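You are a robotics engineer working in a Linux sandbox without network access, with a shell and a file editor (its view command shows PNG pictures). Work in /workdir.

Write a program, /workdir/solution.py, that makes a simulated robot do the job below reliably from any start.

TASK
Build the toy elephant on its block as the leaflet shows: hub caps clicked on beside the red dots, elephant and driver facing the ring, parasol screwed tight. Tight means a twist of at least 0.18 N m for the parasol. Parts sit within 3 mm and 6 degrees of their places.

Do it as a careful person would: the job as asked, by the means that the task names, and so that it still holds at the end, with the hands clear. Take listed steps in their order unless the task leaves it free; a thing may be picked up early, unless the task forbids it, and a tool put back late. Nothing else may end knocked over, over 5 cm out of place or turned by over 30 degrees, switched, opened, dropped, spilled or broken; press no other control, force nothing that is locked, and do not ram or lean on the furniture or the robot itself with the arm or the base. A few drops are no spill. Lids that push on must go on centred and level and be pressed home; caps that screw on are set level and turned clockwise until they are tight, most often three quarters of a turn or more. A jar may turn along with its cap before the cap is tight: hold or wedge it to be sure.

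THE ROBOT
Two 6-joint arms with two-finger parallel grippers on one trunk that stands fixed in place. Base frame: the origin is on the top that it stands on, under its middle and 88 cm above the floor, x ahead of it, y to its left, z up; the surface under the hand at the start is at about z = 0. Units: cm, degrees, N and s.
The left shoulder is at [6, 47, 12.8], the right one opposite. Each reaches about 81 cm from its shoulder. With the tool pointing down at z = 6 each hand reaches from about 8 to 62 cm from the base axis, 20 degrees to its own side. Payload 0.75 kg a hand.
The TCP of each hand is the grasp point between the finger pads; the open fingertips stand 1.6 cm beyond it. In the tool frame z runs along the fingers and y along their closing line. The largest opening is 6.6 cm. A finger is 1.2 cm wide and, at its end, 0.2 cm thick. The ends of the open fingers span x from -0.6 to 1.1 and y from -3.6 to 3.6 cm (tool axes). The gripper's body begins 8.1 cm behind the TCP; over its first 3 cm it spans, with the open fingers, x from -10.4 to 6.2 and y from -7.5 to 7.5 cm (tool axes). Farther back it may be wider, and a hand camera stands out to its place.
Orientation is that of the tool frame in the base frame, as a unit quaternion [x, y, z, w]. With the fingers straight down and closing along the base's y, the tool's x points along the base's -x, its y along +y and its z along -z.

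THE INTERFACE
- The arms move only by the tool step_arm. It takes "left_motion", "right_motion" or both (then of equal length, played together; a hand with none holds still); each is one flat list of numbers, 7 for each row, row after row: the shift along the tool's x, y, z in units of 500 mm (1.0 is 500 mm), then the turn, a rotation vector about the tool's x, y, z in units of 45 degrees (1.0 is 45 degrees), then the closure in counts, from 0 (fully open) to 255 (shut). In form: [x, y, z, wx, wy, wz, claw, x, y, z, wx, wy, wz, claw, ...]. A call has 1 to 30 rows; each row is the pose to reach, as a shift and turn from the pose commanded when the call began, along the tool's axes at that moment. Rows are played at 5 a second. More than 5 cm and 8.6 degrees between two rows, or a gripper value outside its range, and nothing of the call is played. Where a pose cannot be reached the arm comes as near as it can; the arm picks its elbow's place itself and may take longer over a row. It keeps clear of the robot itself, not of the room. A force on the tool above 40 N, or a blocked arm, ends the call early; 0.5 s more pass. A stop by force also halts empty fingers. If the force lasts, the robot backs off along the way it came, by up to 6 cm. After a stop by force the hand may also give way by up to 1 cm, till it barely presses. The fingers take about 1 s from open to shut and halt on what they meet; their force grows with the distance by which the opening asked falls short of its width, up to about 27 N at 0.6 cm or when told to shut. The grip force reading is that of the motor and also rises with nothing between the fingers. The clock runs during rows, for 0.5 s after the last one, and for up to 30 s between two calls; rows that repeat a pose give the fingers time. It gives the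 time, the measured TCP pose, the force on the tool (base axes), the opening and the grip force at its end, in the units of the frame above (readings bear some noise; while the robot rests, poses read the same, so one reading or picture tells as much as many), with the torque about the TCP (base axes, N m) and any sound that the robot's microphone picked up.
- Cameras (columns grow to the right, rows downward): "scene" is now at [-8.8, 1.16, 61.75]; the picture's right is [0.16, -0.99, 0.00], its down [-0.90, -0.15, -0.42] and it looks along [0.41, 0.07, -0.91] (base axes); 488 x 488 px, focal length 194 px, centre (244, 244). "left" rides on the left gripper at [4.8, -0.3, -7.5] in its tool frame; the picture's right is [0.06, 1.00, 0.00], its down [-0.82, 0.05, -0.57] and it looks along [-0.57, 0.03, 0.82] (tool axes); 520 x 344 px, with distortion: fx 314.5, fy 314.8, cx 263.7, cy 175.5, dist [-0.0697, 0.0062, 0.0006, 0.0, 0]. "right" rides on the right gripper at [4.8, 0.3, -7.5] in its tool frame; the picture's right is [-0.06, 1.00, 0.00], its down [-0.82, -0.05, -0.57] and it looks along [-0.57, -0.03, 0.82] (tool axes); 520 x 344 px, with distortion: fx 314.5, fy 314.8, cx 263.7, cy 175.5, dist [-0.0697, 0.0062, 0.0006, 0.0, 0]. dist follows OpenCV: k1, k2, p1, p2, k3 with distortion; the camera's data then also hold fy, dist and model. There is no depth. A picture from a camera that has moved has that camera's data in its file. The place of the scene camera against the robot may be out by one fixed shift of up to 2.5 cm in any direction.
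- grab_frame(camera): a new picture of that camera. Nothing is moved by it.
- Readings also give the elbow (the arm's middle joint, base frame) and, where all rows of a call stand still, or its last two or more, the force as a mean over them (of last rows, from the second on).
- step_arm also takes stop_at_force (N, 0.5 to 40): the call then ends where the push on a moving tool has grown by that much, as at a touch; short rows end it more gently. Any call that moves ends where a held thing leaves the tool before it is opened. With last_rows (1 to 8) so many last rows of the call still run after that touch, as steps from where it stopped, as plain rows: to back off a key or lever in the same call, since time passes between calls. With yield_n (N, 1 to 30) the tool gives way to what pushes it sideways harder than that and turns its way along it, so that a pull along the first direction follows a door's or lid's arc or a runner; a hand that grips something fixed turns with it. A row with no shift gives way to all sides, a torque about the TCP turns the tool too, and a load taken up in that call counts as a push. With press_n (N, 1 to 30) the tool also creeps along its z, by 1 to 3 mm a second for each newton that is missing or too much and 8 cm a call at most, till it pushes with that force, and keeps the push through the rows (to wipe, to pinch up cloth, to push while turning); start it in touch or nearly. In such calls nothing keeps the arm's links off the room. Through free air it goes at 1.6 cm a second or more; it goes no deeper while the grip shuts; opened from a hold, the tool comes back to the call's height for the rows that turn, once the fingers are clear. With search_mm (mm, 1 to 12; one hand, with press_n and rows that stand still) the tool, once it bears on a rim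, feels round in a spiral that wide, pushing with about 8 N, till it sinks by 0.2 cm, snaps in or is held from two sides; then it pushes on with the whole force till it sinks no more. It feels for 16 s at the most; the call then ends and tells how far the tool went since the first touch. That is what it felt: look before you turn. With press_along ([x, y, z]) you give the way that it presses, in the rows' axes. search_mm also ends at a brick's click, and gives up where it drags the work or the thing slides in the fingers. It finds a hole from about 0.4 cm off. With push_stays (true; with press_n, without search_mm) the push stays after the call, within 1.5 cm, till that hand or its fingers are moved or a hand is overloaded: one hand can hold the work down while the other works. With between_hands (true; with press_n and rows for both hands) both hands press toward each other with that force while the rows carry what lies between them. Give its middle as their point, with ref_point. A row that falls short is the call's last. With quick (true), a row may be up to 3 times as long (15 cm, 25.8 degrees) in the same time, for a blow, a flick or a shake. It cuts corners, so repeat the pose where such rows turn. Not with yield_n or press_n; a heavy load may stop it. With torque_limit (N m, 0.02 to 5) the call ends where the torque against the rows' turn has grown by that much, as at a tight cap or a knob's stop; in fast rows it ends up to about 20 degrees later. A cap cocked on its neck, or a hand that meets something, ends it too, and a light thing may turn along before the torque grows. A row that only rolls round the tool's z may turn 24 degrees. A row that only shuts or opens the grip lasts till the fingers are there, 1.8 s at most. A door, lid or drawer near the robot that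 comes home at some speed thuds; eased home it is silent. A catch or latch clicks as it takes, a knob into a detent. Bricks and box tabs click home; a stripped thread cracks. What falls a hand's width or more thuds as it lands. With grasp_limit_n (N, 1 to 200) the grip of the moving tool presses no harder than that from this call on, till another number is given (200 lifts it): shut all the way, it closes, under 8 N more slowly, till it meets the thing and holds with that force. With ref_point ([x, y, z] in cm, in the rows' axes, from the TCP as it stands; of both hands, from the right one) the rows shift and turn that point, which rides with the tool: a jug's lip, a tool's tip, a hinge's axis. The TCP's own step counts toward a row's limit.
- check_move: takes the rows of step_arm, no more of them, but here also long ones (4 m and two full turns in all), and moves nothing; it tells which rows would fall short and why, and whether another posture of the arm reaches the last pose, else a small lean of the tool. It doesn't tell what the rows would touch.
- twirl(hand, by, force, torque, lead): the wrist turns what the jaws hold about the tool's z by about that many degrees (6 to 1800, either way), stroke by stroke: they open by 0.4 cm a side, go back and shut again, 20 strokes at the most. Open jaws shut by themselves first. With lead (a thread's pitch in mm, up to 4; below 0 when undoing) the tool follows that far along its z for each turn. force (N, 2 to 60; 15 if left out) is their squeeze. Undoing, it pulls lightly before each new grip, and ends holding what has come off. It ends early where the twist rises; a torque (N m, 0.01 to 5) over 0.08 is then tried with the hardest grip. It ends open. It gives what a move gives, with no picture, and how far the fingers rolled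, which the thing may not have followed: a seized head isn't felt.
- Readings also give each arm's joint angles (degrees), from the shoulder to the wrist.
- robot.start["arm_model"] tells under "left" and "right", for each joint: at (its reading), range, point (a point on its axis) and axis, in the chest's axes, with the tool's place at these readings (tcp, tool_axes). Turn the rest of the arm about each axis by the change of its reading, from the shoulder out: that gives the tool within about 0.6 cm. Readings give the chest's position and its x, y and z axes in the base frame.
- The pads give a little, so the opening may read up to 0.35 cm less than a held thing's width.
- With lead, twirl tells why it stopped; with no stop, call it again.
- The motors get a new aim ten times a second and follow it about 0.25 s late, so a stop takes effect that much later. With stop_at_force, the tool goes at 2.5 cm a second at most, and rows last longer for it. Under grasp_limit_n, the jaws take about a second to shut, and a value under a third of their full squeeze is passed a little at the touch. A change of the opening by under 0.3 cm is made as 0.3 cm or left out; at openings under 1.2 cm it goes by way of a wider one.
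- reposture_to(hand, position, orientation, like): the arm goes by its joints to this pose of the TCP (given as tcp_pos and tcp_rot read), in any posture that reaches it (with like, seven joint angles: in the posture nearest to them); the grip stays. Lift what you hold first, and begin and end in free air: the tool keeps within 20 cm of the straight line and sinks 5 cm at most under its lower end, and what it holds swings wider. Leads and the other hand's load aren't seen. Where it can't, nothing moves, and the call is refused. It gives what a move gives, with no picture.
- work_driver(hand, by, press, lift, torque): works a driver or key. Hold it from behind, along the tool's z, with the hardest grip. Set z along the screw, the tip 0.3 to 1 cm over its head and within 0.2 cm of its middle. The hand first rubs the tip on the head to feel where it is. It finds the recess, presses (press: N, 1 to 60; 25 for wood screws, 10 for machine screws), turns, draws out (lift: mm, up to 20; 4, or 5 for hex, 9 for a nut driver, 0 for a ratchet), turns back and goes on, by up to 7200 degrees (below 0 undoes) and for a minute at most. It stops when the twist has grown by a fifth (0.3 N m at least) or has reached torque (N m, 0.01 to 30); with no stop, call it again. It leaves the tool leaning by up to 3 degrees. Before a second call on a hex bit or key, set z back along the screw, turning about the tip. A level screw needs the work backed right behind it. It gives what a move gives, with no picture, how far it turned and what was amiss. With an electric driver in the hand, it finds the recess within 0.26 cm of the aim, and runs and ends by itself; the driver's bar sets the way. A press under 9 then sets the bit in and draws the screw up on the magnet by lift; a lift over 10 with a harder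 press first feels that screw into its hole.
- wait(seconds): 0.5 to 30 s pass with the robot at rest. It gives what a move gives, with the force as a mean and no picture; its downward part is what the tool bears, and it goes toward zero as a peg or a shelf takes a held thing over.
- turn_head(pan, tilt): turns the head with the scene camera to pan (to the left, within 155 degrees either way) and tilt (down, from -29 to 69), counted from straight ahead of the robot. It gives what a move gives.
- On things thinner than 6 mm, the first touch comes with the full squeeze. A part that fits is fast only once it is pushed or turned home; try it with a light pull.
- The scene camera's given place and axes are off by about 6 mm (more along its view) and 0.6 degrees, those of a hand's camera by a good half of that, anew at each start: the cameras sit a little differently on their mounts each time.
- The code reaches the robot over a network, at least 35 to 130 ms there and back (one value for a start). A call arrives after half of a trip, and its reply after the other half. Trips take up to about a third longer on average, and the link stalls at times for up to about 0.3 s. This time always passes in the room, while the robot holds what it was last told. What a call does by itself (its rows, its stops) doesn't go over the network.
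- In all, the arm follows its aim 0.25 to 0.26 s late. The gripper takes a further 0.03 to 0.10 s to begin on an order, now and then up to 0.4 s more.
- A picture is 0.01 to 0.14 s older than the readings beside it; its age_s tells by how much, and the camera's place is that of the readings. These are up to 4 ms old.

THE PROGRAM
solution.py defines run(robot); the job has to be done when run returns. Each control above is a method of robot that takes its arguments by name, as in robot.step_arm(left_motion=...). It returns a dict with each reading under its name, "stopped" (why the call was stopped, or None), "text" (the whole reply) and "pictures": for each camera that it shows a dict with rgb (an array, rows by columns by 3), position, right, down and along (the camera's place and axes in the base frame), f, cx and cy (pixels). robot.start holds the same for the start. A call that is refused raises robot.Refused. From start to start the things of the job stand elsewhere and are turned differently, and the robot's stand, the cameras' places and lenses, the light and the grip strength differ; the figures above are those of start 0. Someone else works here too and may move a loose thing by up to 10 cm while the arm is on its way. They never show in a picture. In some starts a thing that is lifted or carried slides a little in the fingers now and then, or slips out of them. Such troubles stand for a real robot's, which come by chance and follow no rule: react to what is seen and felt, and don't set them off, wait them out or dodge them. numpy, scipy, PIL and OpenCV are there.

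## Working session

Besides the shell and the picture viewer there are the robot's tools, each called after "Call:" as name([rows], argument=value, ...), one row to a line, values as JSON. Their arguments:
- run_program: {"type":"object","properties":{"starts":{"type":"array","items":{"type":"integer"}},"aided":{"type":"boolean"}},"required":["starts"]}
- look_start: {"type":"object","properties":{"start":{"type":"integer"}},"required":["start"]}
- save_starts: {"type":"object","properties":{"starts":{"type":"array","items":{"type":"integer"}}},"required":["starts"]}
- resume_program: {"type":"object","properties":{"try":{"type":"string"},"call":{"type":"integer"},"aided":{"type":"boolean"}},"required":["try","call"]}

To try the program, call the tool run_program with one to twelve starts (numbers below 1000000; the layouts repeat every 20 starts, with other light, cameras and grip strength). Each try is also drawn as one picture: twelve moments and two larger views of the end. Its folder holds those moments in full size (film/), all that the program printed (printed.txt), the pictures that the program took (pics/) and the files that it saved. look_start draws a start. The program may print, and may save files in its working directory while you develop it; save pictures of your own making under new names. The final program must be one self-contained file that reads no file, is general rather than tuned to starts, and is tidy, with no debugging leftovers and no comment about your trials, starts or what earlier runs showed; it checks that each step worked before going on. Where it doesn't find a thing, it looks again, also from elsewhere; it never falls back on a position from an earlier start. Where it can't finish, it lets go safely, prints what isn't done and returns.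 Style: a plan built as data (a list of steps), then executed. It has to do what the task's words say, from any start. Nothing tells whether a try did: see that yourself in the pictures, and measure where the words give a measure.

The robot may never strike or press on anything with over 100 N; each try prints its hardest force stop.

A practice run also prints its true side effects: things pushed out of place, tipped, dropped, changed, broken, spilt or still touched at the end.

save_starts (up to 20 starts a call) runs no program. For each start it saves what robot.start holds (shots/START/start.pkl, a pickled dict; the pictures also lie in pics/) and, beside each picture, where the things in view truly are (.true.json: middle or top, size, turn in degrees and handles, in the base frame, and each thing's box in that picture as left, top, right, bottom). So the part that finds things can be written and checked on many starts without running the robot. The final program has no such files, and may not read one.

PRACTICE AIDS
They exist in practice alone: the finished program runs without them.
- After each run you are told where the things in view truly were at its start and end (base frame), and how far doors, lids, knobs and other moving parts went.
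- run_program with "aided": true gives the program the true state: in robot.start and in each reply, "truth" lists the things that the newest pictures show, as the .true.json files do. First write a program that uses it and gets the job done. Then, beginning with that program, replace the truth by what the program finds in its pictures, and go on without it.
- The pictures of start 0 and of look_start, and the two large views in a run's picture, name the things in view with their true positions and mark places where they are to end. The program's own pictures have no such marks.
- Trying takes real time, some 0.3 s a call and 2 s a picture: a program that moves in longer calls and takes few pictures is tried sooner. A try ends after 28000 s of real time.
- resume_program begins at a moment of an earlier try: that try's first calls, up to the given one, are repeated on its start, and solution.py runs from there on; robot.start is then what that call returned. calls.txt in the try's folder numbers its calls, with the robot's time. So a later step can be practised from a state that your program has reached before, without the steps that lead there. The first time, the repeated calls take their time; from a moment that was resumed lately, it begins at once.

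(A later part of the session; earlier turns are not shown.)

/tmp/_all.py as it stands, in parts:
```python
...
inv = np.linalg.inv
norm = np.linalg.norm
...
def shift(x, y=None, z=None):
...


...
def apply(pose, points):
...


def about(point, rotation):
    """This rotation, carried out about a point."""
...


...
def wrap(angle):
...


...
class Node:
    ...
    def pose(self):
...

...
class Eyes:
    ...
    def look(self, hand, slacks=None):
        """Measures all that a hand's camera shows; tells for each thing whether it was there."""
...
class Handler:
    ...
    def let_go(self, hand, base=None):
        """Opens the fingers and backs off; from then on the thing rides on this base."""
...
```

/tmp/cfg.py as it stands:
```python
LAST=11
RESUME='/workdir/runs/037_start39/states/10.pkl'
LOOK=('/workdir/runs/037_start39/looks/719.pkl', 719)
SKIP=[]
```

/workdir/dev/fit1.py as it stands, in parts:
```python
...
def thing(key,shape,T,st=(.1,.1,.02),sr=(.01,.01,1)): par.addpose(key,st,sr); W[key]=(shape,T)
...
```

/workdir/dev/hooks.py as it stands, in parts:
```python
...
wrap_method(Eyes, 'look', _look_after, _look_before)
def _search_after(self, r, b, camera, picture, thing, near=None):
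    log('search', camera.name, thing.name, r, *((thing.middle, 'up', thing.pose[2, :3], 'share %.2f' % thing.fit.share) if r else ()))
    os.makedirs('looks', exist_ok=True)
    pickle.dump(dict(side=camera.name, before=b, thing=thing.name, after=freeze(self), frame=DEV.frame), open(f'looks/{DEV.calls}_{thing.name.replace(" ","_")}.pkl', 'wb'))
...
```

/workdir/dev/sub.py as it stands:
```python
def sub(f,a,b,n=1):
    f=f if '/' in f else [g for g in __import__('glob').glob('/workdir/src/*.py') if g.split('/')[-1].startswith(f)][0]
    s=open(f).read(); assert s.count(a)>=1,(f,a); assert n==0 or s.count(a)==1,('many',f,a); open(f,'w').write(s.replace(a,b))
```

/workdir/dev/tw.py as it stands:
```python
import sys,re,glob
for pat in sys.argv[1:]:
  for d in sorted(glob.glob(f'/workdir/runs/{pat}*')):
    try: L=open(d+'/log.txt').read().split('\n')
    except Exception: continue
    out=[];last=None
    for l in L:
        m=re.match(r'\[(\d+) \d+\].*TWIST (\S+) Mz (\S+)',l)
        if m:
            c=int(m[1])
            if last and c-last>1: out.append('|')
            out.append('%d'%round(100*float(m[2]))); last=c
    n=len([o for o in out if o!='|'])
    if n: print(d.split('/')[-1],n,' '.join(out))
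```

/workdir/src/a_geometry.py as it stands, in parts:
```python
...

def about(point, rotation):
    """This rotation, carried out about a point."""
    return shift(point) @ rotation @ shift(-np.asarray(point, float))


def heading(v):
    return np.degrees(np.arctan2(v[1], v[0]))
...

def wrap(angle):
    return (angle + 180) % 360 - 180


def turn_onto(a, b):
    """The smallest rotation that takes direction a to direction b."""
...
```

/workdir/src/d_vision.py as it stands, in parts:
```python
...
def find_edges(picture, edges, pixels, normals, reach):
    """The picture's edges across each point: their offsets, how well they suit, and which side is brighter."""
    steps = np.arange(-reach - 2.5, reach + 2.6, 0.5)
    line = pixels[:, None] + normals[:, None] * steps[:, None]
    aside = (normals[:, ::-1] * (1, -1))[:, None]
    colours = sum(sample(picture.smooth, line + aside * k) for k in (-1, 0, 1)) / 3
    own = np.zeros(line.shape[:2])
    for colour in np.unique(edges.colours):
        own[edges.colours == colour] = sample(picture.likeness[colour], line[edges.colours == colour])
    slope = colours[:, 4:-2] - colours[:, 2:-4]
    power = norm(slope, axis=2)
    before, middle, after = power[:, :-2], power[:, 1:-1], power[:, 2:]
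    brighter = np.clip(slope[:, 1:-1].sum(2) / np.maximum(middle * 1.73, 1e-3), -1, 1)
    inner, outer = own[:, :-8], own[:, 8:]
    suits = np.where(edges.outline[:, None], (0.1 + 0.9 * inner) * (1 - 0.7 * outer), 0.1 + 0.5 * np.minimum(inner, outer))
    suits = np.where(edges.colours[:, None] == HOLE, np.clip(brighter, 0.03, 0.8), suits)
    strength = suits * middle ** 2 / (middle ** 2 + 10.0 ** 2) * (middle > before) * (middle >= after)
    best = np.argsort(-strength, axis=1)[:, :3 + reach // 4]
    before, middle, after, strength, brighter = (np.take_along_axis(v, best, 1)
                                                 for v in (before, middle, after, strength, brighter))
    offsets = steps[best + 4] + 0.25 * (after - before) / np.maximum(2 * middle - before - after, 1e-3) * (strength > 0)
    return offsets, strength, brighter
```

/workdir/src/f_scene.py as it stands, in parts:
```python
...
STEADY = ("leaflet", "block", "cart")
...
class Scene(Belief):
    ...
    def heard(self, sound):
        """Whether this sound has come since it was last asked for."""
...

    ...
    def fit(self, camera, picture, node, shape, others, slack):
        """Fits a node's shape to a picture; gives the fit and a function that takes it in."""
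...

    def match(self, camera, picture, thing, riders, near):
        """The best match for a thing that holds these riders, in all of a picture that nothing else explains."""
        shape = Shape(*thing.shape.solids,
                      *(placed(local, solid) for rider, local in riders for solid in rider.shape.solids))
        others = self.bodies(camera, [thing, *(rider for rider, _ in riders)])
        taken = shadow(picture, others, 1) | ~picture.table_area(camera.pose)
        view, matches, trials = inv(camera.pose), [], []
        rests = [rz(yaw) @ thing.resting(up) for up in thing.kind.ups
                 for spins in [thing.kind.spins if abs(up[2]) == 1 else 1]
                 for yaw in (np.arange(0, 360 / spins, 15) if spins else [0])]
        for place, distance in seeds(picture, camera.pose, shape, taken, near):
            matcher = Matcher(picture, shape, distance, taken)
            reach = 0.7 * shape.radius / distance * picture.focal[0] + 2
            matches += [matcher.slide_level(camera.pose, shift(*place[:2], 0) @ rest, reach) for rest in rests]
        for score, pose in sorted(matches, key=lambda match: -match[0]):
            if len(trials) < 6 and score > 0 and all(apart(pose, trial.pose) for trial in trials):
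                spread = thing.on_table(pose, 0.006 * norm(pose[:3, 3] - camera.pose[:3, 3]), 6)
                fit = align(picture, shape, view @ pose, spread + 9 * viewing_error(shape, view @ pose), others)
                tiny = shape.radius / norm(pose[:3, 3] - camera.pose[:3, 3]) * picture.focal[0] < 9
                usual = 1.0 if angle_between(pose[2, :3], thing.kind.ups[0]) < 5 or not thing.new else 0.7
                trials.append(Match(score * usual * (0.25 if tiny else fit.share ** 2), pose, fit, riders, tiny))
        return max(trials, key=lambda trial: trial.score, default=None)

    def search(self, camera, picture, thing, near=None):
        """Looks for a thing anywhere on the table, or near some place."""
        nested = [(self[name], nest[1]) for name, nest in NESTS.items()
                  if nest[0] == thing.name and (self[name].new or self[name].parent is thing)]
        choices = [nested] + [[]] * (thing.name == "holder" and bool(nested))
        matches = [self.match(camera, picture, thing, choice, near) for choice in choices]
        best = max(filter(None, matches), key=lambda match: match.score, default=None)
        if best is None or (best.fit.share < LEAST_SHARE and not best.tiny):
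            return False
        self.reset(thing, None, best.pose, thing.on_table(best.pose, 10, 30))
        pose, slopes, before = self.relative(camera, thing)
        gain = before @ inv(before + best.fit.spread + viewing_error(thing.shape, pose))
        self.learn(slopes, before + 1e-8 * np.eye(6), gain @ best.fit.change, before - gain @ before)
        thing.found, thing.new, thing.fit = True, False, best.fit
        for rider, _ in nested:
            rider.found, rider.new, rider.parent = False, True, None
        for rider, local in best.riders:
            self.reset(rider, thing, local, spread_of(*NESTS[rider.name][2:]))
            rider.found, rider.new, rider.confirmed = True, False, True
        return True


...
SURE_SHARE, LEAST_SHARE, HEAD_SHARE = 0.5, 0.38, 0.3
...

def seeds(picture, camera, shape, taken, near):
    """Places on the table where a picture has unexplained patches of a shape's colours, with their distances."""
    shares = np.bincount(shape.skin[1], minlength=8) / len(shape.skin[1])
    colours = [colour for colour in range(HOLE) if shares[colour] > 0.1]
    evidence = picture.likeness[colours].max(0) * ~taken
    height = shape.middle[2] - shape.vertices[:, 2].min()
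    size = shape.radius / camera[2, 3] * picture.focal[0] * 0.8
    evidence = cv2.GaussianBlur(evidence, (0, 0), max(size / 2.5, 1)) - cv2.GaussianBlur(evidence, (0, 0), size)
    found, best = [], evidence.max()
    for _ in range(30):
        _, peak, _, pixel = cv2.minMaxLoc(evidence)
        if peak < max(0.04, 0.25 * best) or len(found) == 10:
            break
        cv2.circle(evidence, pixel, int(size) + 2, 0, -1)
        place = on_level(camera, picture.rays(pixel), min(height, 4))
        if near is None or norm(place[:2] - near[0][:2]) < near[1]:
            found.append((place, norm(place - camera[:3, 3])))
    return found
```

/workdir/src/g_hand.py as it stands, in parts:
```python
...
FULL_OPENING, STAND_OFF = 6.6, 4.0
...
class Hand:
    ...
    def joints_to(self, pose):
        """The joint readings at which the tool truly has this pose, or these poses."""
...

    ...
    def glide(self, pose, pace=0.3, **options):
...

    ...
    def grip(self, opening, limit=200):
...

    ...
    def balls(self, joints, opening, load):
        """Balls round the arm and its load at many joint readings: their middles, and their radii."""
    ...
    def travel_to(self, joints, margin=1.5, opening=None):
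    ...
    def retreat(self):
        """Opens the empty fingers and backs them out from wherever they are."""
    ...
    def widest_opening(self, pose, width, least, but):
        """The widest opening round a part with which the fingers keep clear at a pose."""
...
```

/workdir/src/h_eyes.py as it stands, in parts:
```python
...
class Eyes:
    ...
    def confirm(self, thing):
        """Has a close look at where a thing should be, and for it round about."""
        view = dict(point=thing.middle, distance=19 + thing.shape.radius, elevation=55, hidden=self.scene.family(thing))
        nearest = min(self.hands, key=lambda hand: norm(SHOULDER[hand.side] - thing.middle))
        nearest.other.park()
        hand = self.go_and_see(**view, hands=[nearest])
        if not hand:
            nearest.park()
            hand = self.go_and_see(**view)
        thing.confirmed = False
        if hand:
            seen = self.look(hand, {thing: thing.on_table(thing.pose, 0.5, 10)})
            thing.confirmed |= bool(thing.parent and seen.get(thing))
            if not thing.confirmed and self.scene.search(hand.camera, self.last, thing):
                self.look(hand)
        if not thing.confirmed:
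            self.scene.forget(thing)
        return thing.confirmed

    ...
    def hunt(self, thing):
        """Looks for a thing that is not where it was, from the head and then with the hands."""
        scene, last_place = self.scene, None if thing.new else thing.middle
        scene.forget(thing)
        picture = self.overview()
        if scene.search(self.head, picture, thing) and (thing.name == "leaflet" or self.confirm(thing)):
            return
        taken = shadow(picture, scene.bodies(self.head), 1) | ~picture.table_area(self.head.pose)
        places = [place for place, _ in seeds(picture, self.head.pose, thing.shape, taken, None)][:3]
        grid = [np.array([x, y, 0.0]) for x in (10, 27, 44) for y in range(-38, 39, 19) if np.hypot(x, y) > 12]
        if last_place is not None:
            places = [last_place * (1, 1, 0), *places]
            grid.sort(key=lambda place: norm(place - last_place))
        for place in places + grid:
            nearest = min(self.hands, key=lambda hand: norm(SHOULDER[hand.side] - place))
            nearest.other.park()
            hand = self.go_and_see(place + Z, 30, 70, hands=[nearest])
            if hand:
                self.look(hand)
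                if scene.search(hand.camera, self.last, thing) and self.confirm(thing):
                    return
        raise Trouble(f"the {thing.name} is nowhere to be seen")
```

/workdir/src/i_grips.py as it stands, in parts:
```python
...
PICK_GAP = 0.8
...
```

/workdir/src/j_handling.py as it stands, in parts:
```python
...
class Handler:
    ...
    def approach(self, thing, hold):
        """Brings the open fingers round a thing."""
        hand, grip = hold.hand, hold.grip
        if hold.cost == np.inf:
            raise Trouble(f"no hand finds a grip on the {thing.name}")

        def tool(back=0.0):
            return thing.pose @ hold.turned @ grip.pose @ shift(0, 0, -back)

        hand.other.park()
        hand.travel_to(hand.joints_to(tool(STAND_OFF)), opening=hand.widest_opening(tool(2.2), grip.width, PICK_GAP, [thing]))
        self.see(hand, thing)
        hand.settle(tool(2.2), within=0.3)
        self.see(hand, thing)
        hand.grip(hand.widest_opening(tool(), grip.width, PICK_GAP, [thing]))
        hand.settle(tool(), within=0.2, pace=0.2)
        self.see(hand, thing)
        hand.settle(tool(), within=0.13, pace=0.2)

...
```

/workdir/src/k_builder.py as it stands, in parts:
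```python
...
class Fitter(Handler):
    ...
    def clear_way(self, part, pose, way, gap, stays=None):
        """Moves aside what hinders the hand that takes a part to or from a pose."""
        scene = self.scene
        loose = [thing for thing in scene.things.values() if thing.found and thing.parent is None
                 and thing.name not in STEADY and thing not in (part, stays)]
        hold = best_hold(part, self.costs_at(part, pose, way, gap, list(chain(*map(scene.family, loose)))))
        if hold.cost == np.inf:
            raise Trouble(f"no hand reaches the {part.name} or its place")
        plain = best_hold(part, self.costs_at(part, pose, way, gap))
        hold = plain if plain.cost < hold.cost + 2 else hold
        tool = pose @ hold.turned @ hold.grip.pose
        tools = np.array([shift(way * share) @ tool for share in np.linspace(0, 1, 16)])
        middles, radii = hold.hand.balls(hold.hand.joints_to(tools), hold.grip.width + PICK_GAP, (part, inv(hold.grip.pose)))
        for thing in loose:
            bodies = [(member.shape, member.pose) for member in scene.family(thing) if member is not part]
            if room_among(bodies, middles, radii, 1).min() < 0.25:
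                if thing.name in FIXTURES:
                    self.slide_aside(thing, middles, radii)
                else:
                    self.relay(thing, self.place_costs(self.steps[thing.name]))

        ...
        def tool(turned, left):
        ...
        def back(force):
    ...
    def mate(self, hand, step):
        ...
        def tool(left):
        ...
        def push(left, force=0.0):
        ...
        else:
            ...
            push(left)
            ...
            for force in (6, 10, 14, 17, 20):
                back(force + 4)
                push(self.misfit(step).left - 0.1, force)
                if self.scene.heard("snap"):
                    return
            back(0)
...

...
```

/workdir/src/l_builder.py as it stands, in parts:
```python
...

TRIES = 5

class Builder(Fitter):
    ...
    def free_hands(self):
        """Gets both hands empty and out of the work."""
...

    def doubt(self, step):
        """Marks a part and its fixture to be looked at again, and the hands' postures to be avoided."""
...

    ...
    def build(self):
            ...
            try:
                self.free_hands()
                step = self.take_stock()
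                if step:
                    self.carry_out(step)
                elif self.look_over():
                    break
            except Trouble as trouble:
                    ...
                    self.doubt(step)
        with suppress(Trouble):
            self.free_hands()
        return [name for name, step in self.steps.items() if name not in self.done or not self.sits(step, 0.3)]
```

```bash
cd /workdir; cp -r src /tmp/src_ctx11_start; cat > /tmp/e.py <<'EOF'
exec(open('/workdir/dev/sub.py').read())
sub('a_', '''def about(point, rotation):
    """This rotation, carried out about a point."""
    return shift(point) @ rotation @ shift(-np.asarray(point, float))


''', '')
sub('a_', '''def wrap(angle):
    return (angle + 180) % 360 - 180


''', '')
sub('d_', '''    suits = np.where(edges.outline[:, None], (0.1 + 0.9 * inner) * (1 - 0.7 * outer), 0.1 + 0.5 * np.minimum(inner, outer))
''', '''    suits = np.where(edges.outline[:, None], (0.1 + 0.9 * inner) * (1 - 0.7 * outer),
                     0.1 + 0.5 * np.minimum(inner, outer))
''')
sub('j_', '''        hand.travel_to(hand.joints_to(tool(STAND_OFF)), opening=hand.widest_opening(tool(2.2), grip.width, PICK_GAP, [thing]))
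''', '''        opening = hand.widest_opening(tool(2.2), grip.width, PICK_GAP, [thing])
        hand.travel_to(hand.joints_to(tool(STAND_OFF)), opening=opening)
''')
sub('k_', '''        middles, radii = hold.hand.balls(hold.hand.joints_to(tools), hold.grip.width + PICK_GAP, (part, inv(hold.grip.pose)))
''', '''        load = (part, inv(hold.grip.pose))
        middles, radii = hold.hand.balls(hold.hand.joints_to(tools), hold.grip.width + PICK_GAP, load)
''')
sub('k_', '''                back(force + 4)
                push(''', '''                back(force + 4)
                if self.scene.heard("snap"):
                    return
                push(''')
sub('f_', 'def match(self, camera, picture, thing, riders, near):', 'def match(self, camera, picture, thing, riders):')
sub('f_', 'in seeds(picture, camera.pose, shape, taken, near):', 'in seeds(picture, camera.pose, shape, taken):')
sub('f_', '''    def search(self, camera, picture, thing, near=None):
        """Looks for a thing anywhere on the table, or near some place."""''', '''    def search(self, camera, picture, thing, surely=False):
        """Looks for a thing anywhere on the table; with `surely`, only a clear match will do."""''')
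sub('f_', 'self.match(camera, picture, thing, choice, near) for', 'self.match(camera, picture, thing, choice) for')
sub('f_', '''        if best is None or (best.fit.share < LEAST_SHARE and not best.tiny):
''', '''        if best is None or best.fit.share < (SURE_SHARE + 0.1 if surely else 0 if best.tiny else LEAST_SHARE):
''')
sub('f_', 'def seeds(picture, camera, shape, taken, near):', 'def seeds(picture, camera, shape, taken):')
sub('f_', '''        if near is None or norm(place[:2] - near[0][:2]) < near[1]:
            found.append(''', '''        found.append(''')
sub('h_', 'thing.shape, taken, None)]', 'thing.shape, taken)]')
sub('h_', '''            thing.confirmed |= bool(thing.parent and seen.get(thing))
            if not thing.confirmed and self.scene.search(hand.camera, self.last, thing):
                self.look(hand)
''', '''            nested = bool(thing.parent and seen.get(thing))
            thing.confirmed |= nested and thing.name in STEADY
            if not thing.confirmed and self.scene.search(hand.camera, self.last, thing, surely=nested):
                self.look(hand)
            else:
                thing.confirmed |= nested
''')
sub('l_', 'TRIES = 5', 'TRIES = 7')
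sub('l_', '''        with suppress(Trouble):
            self.free_hands()
        return [''', '''        try:
            self.free_hands()
        except Trouble:
            for hand in self.hands:
                self.give_up(hand)
        return [''')
sub('l_', '''    def doubt(self, step):''', '''    def give_up(self, hand):
        """Lowers what a hand still holds until it touches, lets go of it and backs off."""
        with suppress(Trouble):
            if hand.held:
                drop = min(apply(hand.held.pose, hand.held.shape.vertices)[:, 2].min(), hand.tool.pose[2, 3] - 1)
                hand.glide(shift(0, 0, -drop) @ hand.tool.pose, 0.15, free=False, stop_at_force=10)
        with suppress(Trouble):
            if hand.held:
                self.let_go(hand)
            hand.retreat()

    def doubt(self, step):''')
EOF
python3 /tmp/e.py; sed -i 's/def _search_after(self, r, b, camera, picture, thing, near=None)/def _search_after(self, r, b, camera, picture, thing, **k)/' dev/hooks.py; cat dev/mk.py; cat dev/build.py; cat dev/x_job.py; cat dev/dryall.sh; cat dev/chk.py
```

```text
"""mk.py last [resume=run_dir:k | resume=run_dir:k:lookcall] [skip=..] [extra files]"""
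import sys,subprocess,pickle
last=int(sys.argv[1]); res=None; skip=[]; extra=[]; look=None
for a in sys.argv[2:]:
    if a.startswith('resume='):
        d,k,*l=a[7:].split(':'); res=f'/workdir/runs/{d}/states/{k}.pkl'
        if l: look=(f'/workdir/runs/{d}/looks/{l[0]}.pkl',int(l[0]))
        print('resume',d,'call',look[1] if l else pickle.load(open(res,'rb'))['calls'])
    elif a.startswith('skip='): skip=list(map(int,a[5:].split(',')))
    else: extra.append(a)
open('/tmp/cfg.py','w').write(f'LAST={last}\nRESUME={res!r}\nLOOK={look!r}\nSKIP={skip}\n')
subprocess.run(['python3','dev/build.py','dev/hooks.py','/tmp/cfg.py','dev/x_job.py',*extra])
"""build.py [extra files...]: solution.py = src/*.py + extra (dev hooks / experiments)"""
import glob,sys
text=''.join(open(f).read() for f in sorted(glob.glob('/workdir/src/*.py')))
text=text.rstrip('\n')+'\n'
for f in sys.argv[1:]: text+='\n\n'+open(f).read()
open('/workdir/solution.py','w').write(text); compile(text,'solution.py','exec'); print(len(text.splitlines()),'lines')
def _mis(b, step):
    p, base = b.scene[step.part], b.scene[step.base]
    pose = inv(base.pose) @ p.pose
    alike = min(look_alikes(p), key=lambda t: norm(twist_of(inv(step.seat @ t) @ pose)[3:]))
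    off = apply(pose @ inv(alike), step.tip) - apply(step.seat, step.tip)
    _, _, cov = b.scene.relative(base, p)
    _, aside, _ = b.misfit(step, step.tip); return 'tip left %.2f' % b.misfit(step).left, 'aside', aside, 'rot', b.seat_pose(step)[:3,:3] @ twist_of(inv(step.seat) @ pose @ inv(alike))[3:]
    J = pose[:3, :3] @ adjoint(shift(-apply(inv(alike), step.tip)))[:3]
    return 'tip', off, 'sd', np.sqrt(np.diag(J @ cov @ J.T)), 'rot', step.seat[:3,:3] @ twist_of(inv(step.seat) @ pose @ inv(alike))[3:]
def _after_look(self, seen, b, hand, slacks=None, **k):
    st = DEV.step
    if st and DEV.job.scene[st.part].found and norm(DEV.job.scene[st.part].pose[:3,3] - (DEV.job.scene[st.base].pose @ st.seat)[:3,3]) < st.travel + 4:
        log('   ', *_mis(DEV.job, st))
wrap_method(Eyes, 'look', _after_look)
def _after_follow(self, r, b, path, pace=1.0, free=True, **k):
    log('move', self.side, 'rows/pace', pace, 'err', (tool_pose(self.side, self.joints) - tool_pose(self.side, path[-1]))[:3, 3], 'at', self.tool.pose[:3, 3], 'F', self.force, 'op %.2f' % self.opening, *(['TWIST %.2f' % (self.torque @ self.tool.pose[:3, 2] / self.tool.pose[2, 2]), 'Mz', self.torque[2]] if pace == 0.6 else []), *(['local', twist_of(self.held.local)] if self.held and 0 else []))
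wrap_method(Hand, 'follow', _after_follow)
wrap_method(Hand, 'grip', lambda self, r, b, opening, *a, **k: log('grip', self.side, '%.2f ->' % opening, self.opening, self.reply[self.side + '_grip_force']))
wrap_method(Handler, 'approach', None, lambda self, part, hold: log('PICK', part.name, hold.hand.side, 'cost %.1f' % hold.cost, 'lean', round(np.degrees(np.arctan2(-hold.grip.pose[0,2], -hold.grip.pose[2,2]))), 'z', (part.pose @ hold.turned @ hold.grip.pose)[:3, 2]))
def save_state(b, k):
    os.makedirs('states', exist_ok=True)
    pickle.dump(dict(scene=freeze(b.scene), start=DEV.start, k=k, calls=DEV.calls, eyes=b.eyes.finger_looks, done=set(b.done), reply={h.side: {a: v for a, v in h.reply.items() if a != 'pictures'} for h in b.hands}), open(f'states/{k}.pkl', 'wb'))
    log('STATE', k)
def begin(robot):
    robot = Spy(robot); DEV.step = None
    if RESUME:
        st = pickle.load(open(RESUME, 'rb')); robot.start = st['start']; DEV.calls = st['calls']
        if LOOK: st['scene'] = pickle.load(open(LOOK[0], 'rb'))['after']; DEV.calls = LOOK[1]
    DEV.start = robot.start
    b = DEV.job = Builder(robot, [s for k, s in enumerate(PLAN) if k not in SKIP and k < LAST])
    if RESUME:
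        thaw(b.scene, st['scene']); b.eyes.finger_looks = st['eyes']; b.done = {n for n in st.get('done', {s.part for s in PLAN[:st['k']]}) if n in b.steps}
        for h in b.hands: h.reply = st['reply'][h.side]
        real = Hand.take_aim
        Hand.take_aim = lambda self, joints, **o: real(self, self.joints)
    return b, 0
DEV.saved = 0
def _before_advance(self):
    save_state(self, DEV.saved); DEV.saved += 1
wrap_method(Builder, 'free_hands', None, _before_advance)
def _m(self, step): m = self.misfit(step); return np.array([m.left, norm(m.aside), m.turned])
def _before_step(self, step): DEV.step = step; log('STEP', step.part)
wrap_method(Builder, 'carry_out', lambda self, r, b, step: log('DONE', step.part, _m(self, step)), _before_step)
wrap_method(Builder, 'inspect', lambda self, r, b, step: log('INSPECT', step.part, self.scene[step.part].confirmed, _m(self, step)))
wrap_method(Eyes, 'confirm', lambda self, r, b, thing: log('CONFIRM', thing.name, r))
wrap_method(Eyes, 'hunt', None, lambda self, thing: log('HUNT', thing.name))
wrap_method(Handler, 'put_down', None, lambda self, hand, pose: log('PUT', hand.held.name, pose[:3, 3], pose[2, :3]))
wrap_method(Handler, 'slide_aside', None, lambda self, f, *a: log('SLIDE', f.name))
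_fit = Scene.fit
def _fit_logged(self, camera, picture, node, *a):
    r = _fit(self, camera, picture, node, *a)
    if camera.name == 'scene': log('headfit', node.name, '%.2f/%d' % (r[0].share, r[0].points))
    return r
Scene.fit = _fit_logged
def run(robot):
    try:
        b, first = begin(robot)
        undone = b.build(); log('END', undone, 'cpu %.0f' % time.process_time())
        print('undone', undone, 'calls', DEV.calls)
    except Exception:
        log(traceback.format_exc()); print(traceback.format_exc()[-300:])
DEV.trace = open('trace.pkl', 'wb')
def _after_play(self, r, b, aims, **k):
    pickle.dump(dict(call=DEV.calls, side=self.side, done=r, aim=np.array(self.aim), last=np.array(aims[-1]), first=np.array(aims[0]), n=len(aims), q=self.joints.copy(), F=self.force, M=np.array(self.reply[self.side + '_torque']), held=self.held and self.held.name, lag=self.lag.copy()), DEV.trace); DEV.trace.flush()
wrap_method(Hand, 'play', _after_play)
cd /workdir; (python3 dev/dry.py 0,1,2,3,4,5,6,7,8,9 > /tmp/o1 2>&1 &  python3 dev/dry.py 10,11,12,13,14,15,16,17,18,19 > /tmp/o2 2>&1; wait); cat /tmp/o1 /tmp/o2 | cut -c1-420
"""chk.py runs..: sounds, troubles, twist and the last measures of dev runs"""
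import sys,re,glob
for pat in sys.argv[1:]:
  for run in sorted(glob.glob(f'/workdir/runs/{pat}*')):
    L=open(run+'/log.txt').read()
    tw=[float(x) for x in re.findall(r'TWIST (\S+)',L)]
    ins={}
    for m in re.finditer(r'INSPECT ([a-z ]+) (\w+) \[(.*)\]',L): ins[m[1]]=[float(x) for x in m[3].split()]
    worst=[max(((v[k],n) for n,v in ins.items()),default=None) for k in range(3)]
    ev=[m[1]+':'+(m[3] or m[4] or m[5])[:46] for m in re.finditer(r"\[(\d+) \d+\] (REPLY \w+ None \{'heard': '(.*)'\}|TROUBLE (.*)|REPLY \w+ (stopped.*?:.{25}))",L)]
    print(run[14:],'twist',tw[-3:],len(tw),'worst',worst,ev)
```

```bash
cd /workdir; python3 dev/mk.py 11; python3 -m pyflakes solution.py 2>/dev/null | head
```

```text
2453 lines
```

Call:
run_program(starts=[100,101,102,103,104,105,106,107])

```text
start 100: the program ran to its end; ended at 1580 s after 788 calls; force stops 0; side effects: none; picture: runs/048_start100/film.png
truly, at the start (base frame, cm): wheeled axle middle [12.8, 26.3, 3.0], turned 66.0 degrees; spoked wheel middle [10.3, -12.8, 3.0], turned -25.0 degrees; wheeled axle middle [19.0, 23.6, 3.0], turned 66.0 degrees; spoked wheel middle [16.4, -15.7, 3.0], turned -25.0 degrees; brass elephant middle [33.0, 19.7, 5.0], turned -12.0 degrees; red saddle middle [20.0, 43.8, 1.7], turned -163.0 degrees; round seat middle [18.6, 11.6, 1.0], turned 5.0 degrees; elephant driver middle [27.0, -4.2, 2.0], turned 125.0 degrees; parasol middle [28.5, -26.8, 3.0], turned -165.0 degrees; toy elephant leaflet middle [48.7, 3.6, 13.3], turned -90.0 degrees; toy cart middle [21.8, 3.0, 4.7], turned -90.0 degrees; parasol block middle [36.8, -24.2, 1.0], turned -119.0 degrees; axle rest middle [16.0, 25.1, 1.6], turned -114.0 degrees; wheel rack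 middle [12.2, -17.1, 1.2], turned -115.0 degrees
truly, at the end (base frame, cm): wheeled axle middle [18.2, 2.8, 4.3], turned -4.0 degrees; wheeled axle middle [27.0, 2.4, 4.3], turned -4.0 degrees; spoked wheel middle [18.0, -0.5, 4.2], turned -6.0 degrees; brass elephant middle [20.5, 3.2, 10.0], turned -95.0 degrees; red saddle middle [22.9, 3.0, 12.0], turned -92.0 degrees; round seat middle [22.9, 2.9, 14.7], turned -2.0 degrees; elephant driver middle [17.6, 3.4, 16.1], turned -96.0 degrees; parasol middle [23.0, 3.0, 17.9], turned -86.0 degrees; parasol block middle [36.8, -24.2, 1.0], turned -119.0 degrees; axle rest middle [16.4, 24.8, 1.6], turned -113.0 degrees; wheel rack middle [12.0, -17.1, 1.2], turned -115.0 degrees
undone [] calls 788

start 101: the program ran to its end; ended at 1317 s after 679 calls; force stops 0; side effects: none; picture: runs/048_start101/film.png
truly, at the start (base frame, cm): wheeled axle middle [23.8, 14.8, 3.0], turned 121.0 degrees; spoked wheel middle [11.0, -14.7, 3.0], turned -12.0 degrees; wheeled axle middle [29.6, 18.4, 3.0], turned 121.0 degrees; spoked wheel middle [17.7, -16.1, 3.0], turned -12.0 degrees; brass elephant middle [36.1, 36.0, 5.0], turned 103.0 degrees; red saddle middle [21.3, 33.7, 1.7], turned -173.0 degrees; round seat middle [12.2, 30.2, 1.0], turned 162.0 degrees; elephant driver middle [22.7, -8.4, 2.0], turned -107.0 degrees; red hub cap middle [9.8, -20.8, 3.0], turned -11.0 degrees; parasol middle [32.0, -18.6, 4.4], turned -104.0 degrees; toy cart middle [21.8, 3.0, 4.7], turned -90.0 degrees; toy elephant leaflet middle [49.9, -1.9, 13.3], turned -90.0 degrees; parasol block middle [32.0, -18.6, 1.0], turned -104.0 degrees; axle rest middle [26.6, 16.8, 1.6], turned -59.0 degrees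; wheel rack middle [13.9, -18.4, 1.2], turned -102.0 degrees
truly, at the end (base frame, cm): wheeled axle middle [18.2, 2.8, 4.3], turned -3.0 degrees; wheeled axle middle [27.0, 2.4, 4.3], turned 176.0 degrees; spoked wheel middle [18.0, -0.5, 4.2], turned -10.0 degrees; brass elephant middle [20.5, 3.2, 10.0], turned -95.0 degrees; red saddle middle [22.9, 3.1, 12.0], turned -92.0 degrees; round seat middle [22.9, 3.0, 14.7], turned -137.0 degrees; elephant driver middle [17.6, 3.5, 16.1], turned -95.0 degrees; parasol middle [23.0, 3.0, 17.9], turned -142.0 degrees; axle rest middle [23.7, 19.8, 1.6], turned -59.0 degrees; parasol block middle [32.0, -18.7, 1.0], turned -104.0 degrees; wheel rack middle [13.7, -18.4, 1.2], turned -102.0 degrees
undone [] calls 679

start 102: the program ran to its end; ended at 944 s after 480 calls; force stops 0; side effects: none; picture: runs/048_start102/film.png
truly, at the start (base frame, cm): wheeled axle middle [33.1, 16.6, 3.0], turned 92.0 degrees; spoked wheel middle [21.9, -22.0, 3.0], turned 34.0 degrees; wheeled axle middle [39.9, 16.8, 3.0], turned 92.0 degrees; spoked wheel middle [27.5, -18.2, 3.0], turned 34.0 degrees; brass elephant middle [53.9, 28.5, 5.0], turned -76.0 degrees; red saddle middle [17.3, 5.2, 1.7], turned 25.0 degrees; round seat middle [19.2, 35.9, 1.0], turned 179.0 degrees; elephant driver middle [40.2, -12.8, 2.0], turned 145.0 degrees; red hub cap middle [31.0, -23.4, 3.0], turned 34.0 degrees; parasol middle [41.8, -27.7, 4.4], turned -101.0 degrees; toy cart middle [36.8, -2.0, 4.7], turned -90.0 degrees; axle rest middle [36.5, 16.9, 1.6], turned -88.0 degrees; wheel rack middle [26.4, -22.5, 1.2], turned -56.0 degrees; toy elephant leaflet middle [63.7, -9.1, 13.3], turned -88.0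 degrees; parasol block middle [41.8, -27.7, 1.0], turned -101.0 degrees
truly, at the end (base frame, cm): wheeled axle middle [33.4, -2.5, 4.3], turned 0.0 degrees; spoked wheel middle [42.2, -5.9, 4.2], turned -180.0 degrees; wheeled axle middle [42.2, -2.5, 4.3], turned 180.0 degrees; spoked wheel middle [33.3, -5.8, 4.2], turned 0.0 degrees; brass elephant middle [35.7, -2.0, 10.0], turned -90.0 degrees; red saddle middle [38.1, -2.0, 12.0], turned -87.0 degrees; round seat middle [38.1, -2.0, 14.8], turned -73.0 degrees; elephant driver middle [34.3, -19.0, 0.8], turned 80.0 degrees; red hub cap middle [42.1, -7.2, 4.3], turned 0.0 degrees; parasol middle [41.8, -27.7, 4.4], turned -101.0 degrees; parasol block middle [41.8, -27.7, 1.0], turned -101.0 degrees; wheel rack middle [26.4, -22.6, 1.2], turned -57.0 degrees; axle rest middle [36.5, 16.9, 1.6], turned -88.0 degrees
Setback: the right hand was stopped on its way.
Setback: no hand reaches the driver or its place.
Setback: no hand reaches the driver or its place.
Setback: no hand reaches the driver or its place.
Setback: no hand reaches the driver or its place.
Setback: no hand reaches the driver or its place.
Setback: no hand reaches the driver or its place.
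undone ['driver', 'parasol'] calls 480

start 103: the program ran to its end; ended at 1324 s after 692 calls; force stops 0; side effects: none; picture: runs/048_start103/film.png
truly, at the start (base frame, cm): wheeled axle middle [23.4, 18.5, 3.0], turned 90.0 degrees; spoked wheel middle [12.5, -11.9, 3.0], turned 20.0 degrees; wheeled axle middle [30.2, 18.5, 3.0], turned 90.0 degrees; spoked wheel middle [18.9, -9.6, 3.0], turned 20.0 degrees; brass elephant middle [40.2, 15.6, 5.0], turned 2.0 degrees; red saddle middle [30.5, 34.1, 1.7], turned 0.0 degrees; round seat middle [3.5, 15.1, 1.0], turned -113.0 degrees; elephant driver middle [35.7, -12.4, 2.0], turned 102.0 degrees; parasol middle [24.8, -30.8, 2.4], turned 17.0 degrees; toy cart middle [31.7, 3.0, 4.7], turned -90.0 degrees; axle rest middle [26.8, 18.7, 1.6], turned -90.0 degrees; parasol block middle [41.6, -22.0, 1.0], turned -90.0 degrees; wheel rack middle [16.8, -13.6, 1.2], turned -70.0 degrees; toy elephant leaflet middle [55.5, 8.9, 13.3], turned -90.0 degrees
truly, at the end (base frame, cm): wheeled axle middle [28.2, 2.8, 4.3], turned -3.0 degrees; wheeled axle middle [37.0, 2.4, 4.3], turned 177.0 degrees; brass elephant middle [30.5, 3.1, 10.0], turned -94.0 degrees; red saddle middle [33.0, 2.9, 12.0], turned -91.0 degrees; round seat middle [33.0, 2.8, 14.7], turned -79.0 degrees; elephant driver middle [27.7, 3.3, 16.1], turned -93.0 degrees; red hub cap middle [36.8, -2.2, 4.3], turned -3.0 degrees; parasol middle [33.0, 2.9, 17.9], turned 171.0 degrees; axle rest middle [26.8, 22.2, 1.6], turned -90.0 degrees; parasol block middle [41.6, -22.0, 1.0], turned -90.0 degrees
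undone [] calls 692

start 104: the program ran to its end; ended at 1481 s after 757 calls; force stops 0; side effects: none; picture: runs/048_start104/film.png
truly, at the start (base frame, cm): wheeled axle middle [27.8, 19.1, 3.0], turned 91.0 degrees; spoked wheel middle [24.4, -18.5, 3.0], turned 25.0 degrees; wheeled axle middle [34.6, 19.2, 3.0], turned 91.0 degrees; spoked wheel middle [30.5, -15.6, 3.0], turned 25.0 degrees; brass elephant middle [47.4, 15.0, 5.0], turned 158.0 degrees; red saddle middle [24.0, 1.3, 1.7], turned 126.0 degrees; round seat middle [11.3, 12.3, 1.0], turned 105.0 degrees; elephant driver middle [48.0, -13.8, 2.0], turned 49.0 degrees; red hub cap middle [27.0, -24.1, 3.0], turned 25.0 degrees; red hub cap middle [33.2, -21.2, 3.0], turned 25.0 degrees; parasol middle [54.6, -34.5, 2.4], turned -137.0 degrees; toy cart middle [36.8, -2.0, 4.7], turned -90.0 degrees; axle rest middle [31.2, 19.3, 1.6], turned -89.0 degrees; wheel rack middle [28.8, -19.7, 1.2], turned -65.0 degrees; parasol block middle [46.6, -27.0, 1.0], turned -90.0 degrees; toy elephant leaflet middle [65.0, -0.1, 13.3], turned -90.0 degrees
truly, at the end (base frame, cm): wheeled axle middle [33.3, -2.4, 4.3], turned -1.0 degrees; spoked wheel middle [42.0, -5.9, 4.2], turned 178.0 degrees; wheeled axle middle [42.1, -2.6, 4.3], turned 178.0 degrees; spoked wheel middle [33.2, -5.8, 4.2], turned -1.0 degrees; brass elephant middle [35.6, -2.0, 10.0], turned -93.0 degrees; red saddle middle [38.0, -2.0, 12.0], turned 90.0 degrees; round seat middle [38.0, -2.1, 14.7], turned -135.0 degrees; elephant driver middle [32.8, -1.9, 16.1], turned -93.0 degrees; parasol middle [38.1, -2.1, 17.9], turned 168.0 degrees; wheel rack middle [28.8, -19.7, 1.2], turned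 -65.0 degrees; parasol block middle [46.6, -27.0, 1.0], turned -90.0 degrees; axle rest middle [31.1, 19.4, 1.6], turned -89.0 degrees
undone [] calls 757

start 105: the program ran to its end; ended at 1636 s after 819 calls; force stops 0; side effects: none; picture: runs/048_start105/film.png
truly, at the start (base frame, cm): wheeled axle middle [15.0, 4.1, 3.0], turned 102.0 degrees; spoked wheel middle [15.8, -14.6, 3.0], turned 25.0 degrees; wheeled axle middle [21.6, 5.5, 3.0], turned 102.0 degrees; spoked wheel middle [22.0, -11.6, 3.0], turned 25.0 degrees; brass elephant middle [46.1, 24.2, 5.0], turned -176.0 degrees; red saddle middle [30.7, 7.5, 1.7], turned 123.0 degrees; round seat middle [35.1, 35.0, 1.0], turned 150.0 degrees; elephant driver middle [36.2, -20.3, 2.0], turned -110.0 degrees; red hub cap middle [18.5, -20.2, 3.0], turned 26.0 degrees; parasol middle [44.3, -37.5, 2.4], turned -167.0 degrees; toy cart middle [36.8, -2.0, 4.7], turned -90.0 degrees; wheel rack middle [20.3, -15.8, 1.2], turned -65.0 degrees; axle rest middle [18.3, 5.0, 1.6], turned -78.0 degrees; parasol block middle [46.6, -27.0, 1.0], turned -90.0 degrees; toy elephant leaflet middle [64.1, -1.0, 13.3], turned -89.0 degrees
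truly, at the end (base frame, cm): wheeled axle middle [33.2, -2.2, 4.3], turned -4.0 degrees; wheeled axle middle [42.0, -2.6, 4.3], turned 158.0 degrees; spoked wheel middle [33.0, -5.6, 4.2], turned -4.0 degrees; brass elephant middle [35.5, -1.8, 10.0], turned -95.0 degrees; red saddle middle [38.0, -2.1, 12.0], turned -101.0 degrees; round seat middle [38.1, -2.1, 14.7], turned 0.0 degrees; elephant driver middle [32.8, -1.6, 16.1], turned -95.0 degrees; red hub cap middle [32.9, -6.8, 4.3], turned -3.0 degrees; parasol middle [38.0, -2.0, 17.9], turned 107.0 degrees; parasol block middle [46.6, -27.0, 1.0], turned -90.0 degrees; wheel rack middle [20.4, -15.9, 1.2], turned -64.0 degrees
undone ['saddle'] calls 819

start 106: the program ran to its end; ended at 1434 s after 710 calls; force stops 0; side effects: none; picture: runs/048_start106/film.png
truly, at the start (base frame, cm): wheeled axle middle [13.5, 14.4, 3.0], turned 93.0 degrees; spoked wheel middle [9.9, -15.0, 3.0], turned 4.0 degrees; wheeled axle middle [20.3, 14.8, 3.0], turned 93.0 degrees; spoked wheel middle [16.7, -14.5, 3.0], turned 4.0 degrees; brass elephant middle [33.3, 21.8, 5.0], turned -176.0 degrees; red saddle middle [28.8, 37.8, 1.7], turned -75.0 degrees; round seat middle [5.7, 20.6, 1.0], turned 146.0 degrees; elephant driver middle [30.5, -14.9, 2.0], turned -49.0 degrees; parasol middle [34.2, -38.8, 2.4], turned 81.0 degrees; toy cart middle [21.8, -2.0, 4.7], turned -90.0 degrees; toy elephant leaflet middle [50.0, 2.4, 13.3], turned -90.0 degrees; axle rest middle [16.9, 14.8, 1.6], turned -87.0 degrees; parasol block middle [31.6, -27.0, 1.0], turned -90.0 degrees; wheel rack middle [13.7, -17.7, 1.2], turned -86.0 degrees
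truly, at the end (base frame, cm): wheeled axle middle [18.2, -2.2, 4.3], turned -28.0 degrees; spoked wheel middle [26.8, -5.9, 4.2], turned 176.0 degrees; wheeled axle middle [27.0, -2.6, 4.3], turned 176.0 degrees; spoked wheel middle [18.0, -5.5, 4.2], turned 177.0 degrees; brass elephant middle [20.5, -1.8, 10.0], turned -95.0 degrees; red saddle middle [23.0, -2.0, 12.0], turned -91.0 degrees; round seat middle [23.0, -1.9, 14.7], turned -177.0 degrees; elephant driver middle [17.7, -1.5, 16.1], turned -98.0 degrees; red hub cap middle [26.7, -7.2, 4.3], turned 176.0 degrees; parasol middle [23.0, -2.0, 17.9], turned -152.0 degrees; parasol block middle [31.6, -27.0, 1.0], turned -90.0 degrees; wheel rack middle [13.7, -17.8, 1.2], turned -86.0 degrees; axle rest middle [16.1, 16.7, 1.6], turned -87.0 degrees
undone [] calls 710

start 107: the program ran to its end; ended at 1671 s after 876 calls; force stops 2, the hardest at 40 N; side effects: none; picture: runs/048_start107/film.png
truly, at the start (base frame, cm): wheeled axle middle [23.5, 23.7, 3.0], turned 93.0 degrees; spoked wheel middle [12.3, -9.0, 3.0], turned -13.0 degrees; wheeled axle middle [30.3, 24.1, 3.0], turned 93.0 degrees; spoked wheel middle [18.9, -10.6, 3.0], turned -13.0 degrees; brass elephant middle [41.2, 24.1, 5.0], turned -16.0 degrees; red saddle middle [40.9, 41.9, 1.7], turned -21.0 degrees; round seat middle [13.3, 23.7, 1.0], turned -31.0 degrees; elephant driver middle [35.7, -6.9, 2.0], turned 49.0 degrees; red hub cap middle [10.9, -15.1, 3.0], turned -13.0 degrees; red hub cap middle [17.5, -16.7, 3.0], turned -13.0 degrees; parasol middle [27.4, -29.4, 3.0], turned 164.0 degrees; toy cart middle [31.8, 3.0, 4.7], turned -90.0 degrees; axle rest middle [26.9, 24.0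, 1.6], turned -87.0 degrees; toy elephant leaflet middle [57.8, -0.6, 13.3], turned -91.0 degrees; wheel rack middle [15.0, -12.8, 1.2], turned -103.0 degrees; parasol block middle [34.4, -29.0, 1.0], turned -119.0 degrees
truly, at the end (base frame, cm): wheeled axle middle [28.2, 2.8, 4.3], turned -4.0 degrees; spoked wheel middle [36.8, -1.0, 4.2], turned 176.0 degrees; wheeled axle middle [37.0, 2.4, 4.3], turned 176.0 degrees; spoked wheel middle [28.0, -0.5, 4.2], turned -6.0 degrees; brass elephant middle [30.5, 3.2, 10.0], turned -95.0 degrees; red saddle middle [32.9, 2.9, 12.0], turned 88.0 degrees; round seat middle [33.0, 2.9, 14.7], turned 44.0 degrees; elephant driver middle [27.7, 3.4, 16.1], turned -95.0 degrees; red hub cap middle [36.7, -2.2, 4.3], turned -3.0 degrees; parasol middle [33.0, 3.0, 17.9], turned -151.0 degrees; parasol block middle [34.4, -29.0, 1.0], turned -119.0 degrees; axle rest middle [26.8, 24.1, 1.6], turned -87.0 degrees
Setback: the front cap does not click on.
Setback: the rear cap does not click on.
undone [] calls 876
```

```bash
cd /workdir; python3 dev/chk.py 048; python3 dev/tw.py 048 | cut -c1-900; grep -n "STEP driver" runs/048_start102/log.txt | head -2
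```

```text
048_start100 twist [0.39, 0.46, 0.65] 80 worst [(0.1, 'rear wheel'), (0.19, 'parasol'), (2.65, 'saddle')] ['306:snap', '379:snap']
048_start101 twist [0.42, 0.32, 0.53] 79 worst [(0.19, 'front wheel'), (0.17, 'saddle'), (4.33, 'front wheel')] ['220:snap', '281:snap']
048_start102 twist [] 0 worst [None, None, None] ['254:snap', '302:snap', '427:stopped in row 9 (right hand): the held thing ', '429:the right hand was stopped on its way', '437:no hand reaches the driver or its place', '445:no hand reaches the driver or its place', '451:no hand reaches the driver or its place', '460:no hand reaches the driver or its place', '472:no hand reaches the driver or its place', '478:no hand reaches the driver or its place']
048_start103 twist [0.23, 0.36, 0.47] 80 worst [(0.13, 'front wheel'), (0.16, 'parasol'), (2.91, 'saddle')] ['250:snap', '302:snap']
048_start104 twist [0.28, 0.32, 0.49] 80 worst [(0.19, 'front wheel'), (0.18, 'parasol'), (2.93, 'saddle')] ['253:snap', '316:snap']
048_start105 twist [0.69, 0.62, 0.75] 102 worst [(0.15, 'front wheel'), (0.17, 'seat'), (2.92, 'saddle')] ['246:snap', '310:snap']
048_start106 twist [0.46, 0.43, 0.57] 83 worst [(0.15, 'front wheel'), (0.13, 'parasol'), (3.47, 'saddle')] ['264:snap', '314:snap']
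048_start107 twist [0.22, 0.32, 0.49] 78 worst [(0.15, 'rear wheel'), (0.16, 'parasol'), (2.93, 'saddle')] ['236:stopped in row 5 (right hand): the force on th', '246:the front cap does not click on', '325:snap', '405:stopped in row 5 (right hand): the force on th', '415:the rear cap does not click on', '497:snap']
048_start100 80 11 16 11 7 10 11 | 8 11 7 10 14 | 8 14 13 15 11 | 9 9 7 11 10 | 7 13 13 9 17 | 9 13 12 10 10 | 6 7 14 5 11 | 4 12 5 14 11 | 7 8 8 18 11 | 6 7 9 11 11 | 4 7 5 14 7 | 7 8 11 12 12 | 5 10 5 3 10 | 6 6 12 9 9 | 6 15 14 12 10 25 39 46 65
048_start101 79 -5 -4 0 8 0 | 1 1 5 7 6 | 8 7 10 10 7 | 4 4 4 10 10 | 4 7 9 7 3 | 4 4 5 4 2 | 5 3 8 5 14 | 2 9 4 7 8 | 8 8 9 -1 10 | 5 11 7 6 8 | 5 4 0 3 11 | 7 8 11 14 18 | 7 6 12 5 12 | 6 3 8 6 17 | 9 11 11 10 21 22 42 32 53
048_start103 80 8 6 -1 8 6 | 7 6 10 6 9 | -1 -3 3 3 6 | 4 4 3 7 4 | 3 5 4 2 8 | 3 1 5 0 4 | 8 4 4 11 9 | 5 8 2 6 6 | 7 3 1 3 -2 | 1 3 0 8 3 | 10 5 7 8 4 | 7 3 -4 2 5 | 9 3 0 -1 2 | 0 3 -1 3 5 | 5 1 4 2 7 7 18 23 36 47
048_start104 80 -1 -6 1 1 | 3 0 3 1 | 3 -3 -2 3 | 1 -8 2 1 | -2 -1 5 10 | -3 -7 -5 0 | -1 -1 0 -6 | 5 5 8 9 | 8 4 4 7 | -2 -4 -1 3 | 0 0 -8 -2 | -2 3 -8 0 | 7 7 -3 -1 | 6 2 -3 -1 | 4 13 3 10 0 | 0 1 6 3 | -3 -8 -2 1 | -1 3 -4 -4 | -6 -3 3 13 28 32 49
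048_start105 102 2 -5 -3 -8 | -1 -8 -3 -7 | 2 -1 -2 1 | -5 -1 -3 -2 | -6 -3 0 -3 | 7 -4 -6 1 | 3 4 -6 -1 | 0 8 8 0 | -7 2 -4 -5 | 14 14 8 2 -6 2 | 1 -6 -1 -4 | 7 6 -3 -3 | 4 -5 4 6 | 11 15 13 7 12 5 6 | 7 8 6 5 | 10 6 10 9 | 4 16 16 16 15 6 14 | 13 11 11 9 | 11 16 13 15 14 18 20 19 19 21 | 28 28 30 24 26 34 32 38 47 69 | 62 75
048_start106 83 16 9 15 12 11 17 13 | 0 6 7 -1 0 | 2 3 -1 1 -1 | 4 4 0 5 2 | 11 7 5 9 0 | 9 5 7 6 7 | 15 7 10 6 13 | 13 11 8 2 4 | 13 9 6 2 2 | 13 15 10 7 13 | 4 10 7 3 -1 | 7 9 10 7 7 | 3 8 5 -2 7 | 9 8 14 10 12 | 9 11 18 15 17 23 17 35 46 43 | 57
048_start107 78 7 5 2 4 7 | 4 1 6 2 10 | 5 3 1 1 1 | 5 6 4 5 12 | 2 5 1 3 8 | 7 7 -2 7 5 | 6 1 -1 0 3 | -1 1 7 7 -2 | 7 2 3 4 2 | 3 3 -4 -3 0 | 6 3 0 -4 -4 | 7 2 2 6 3 | 1 2 1 2 3 | 4 4 6 -2 -1 | 5 7 5 6 14 22 32 49
591:[412 752] STEP driver
620:[435 806] STEP driver
```

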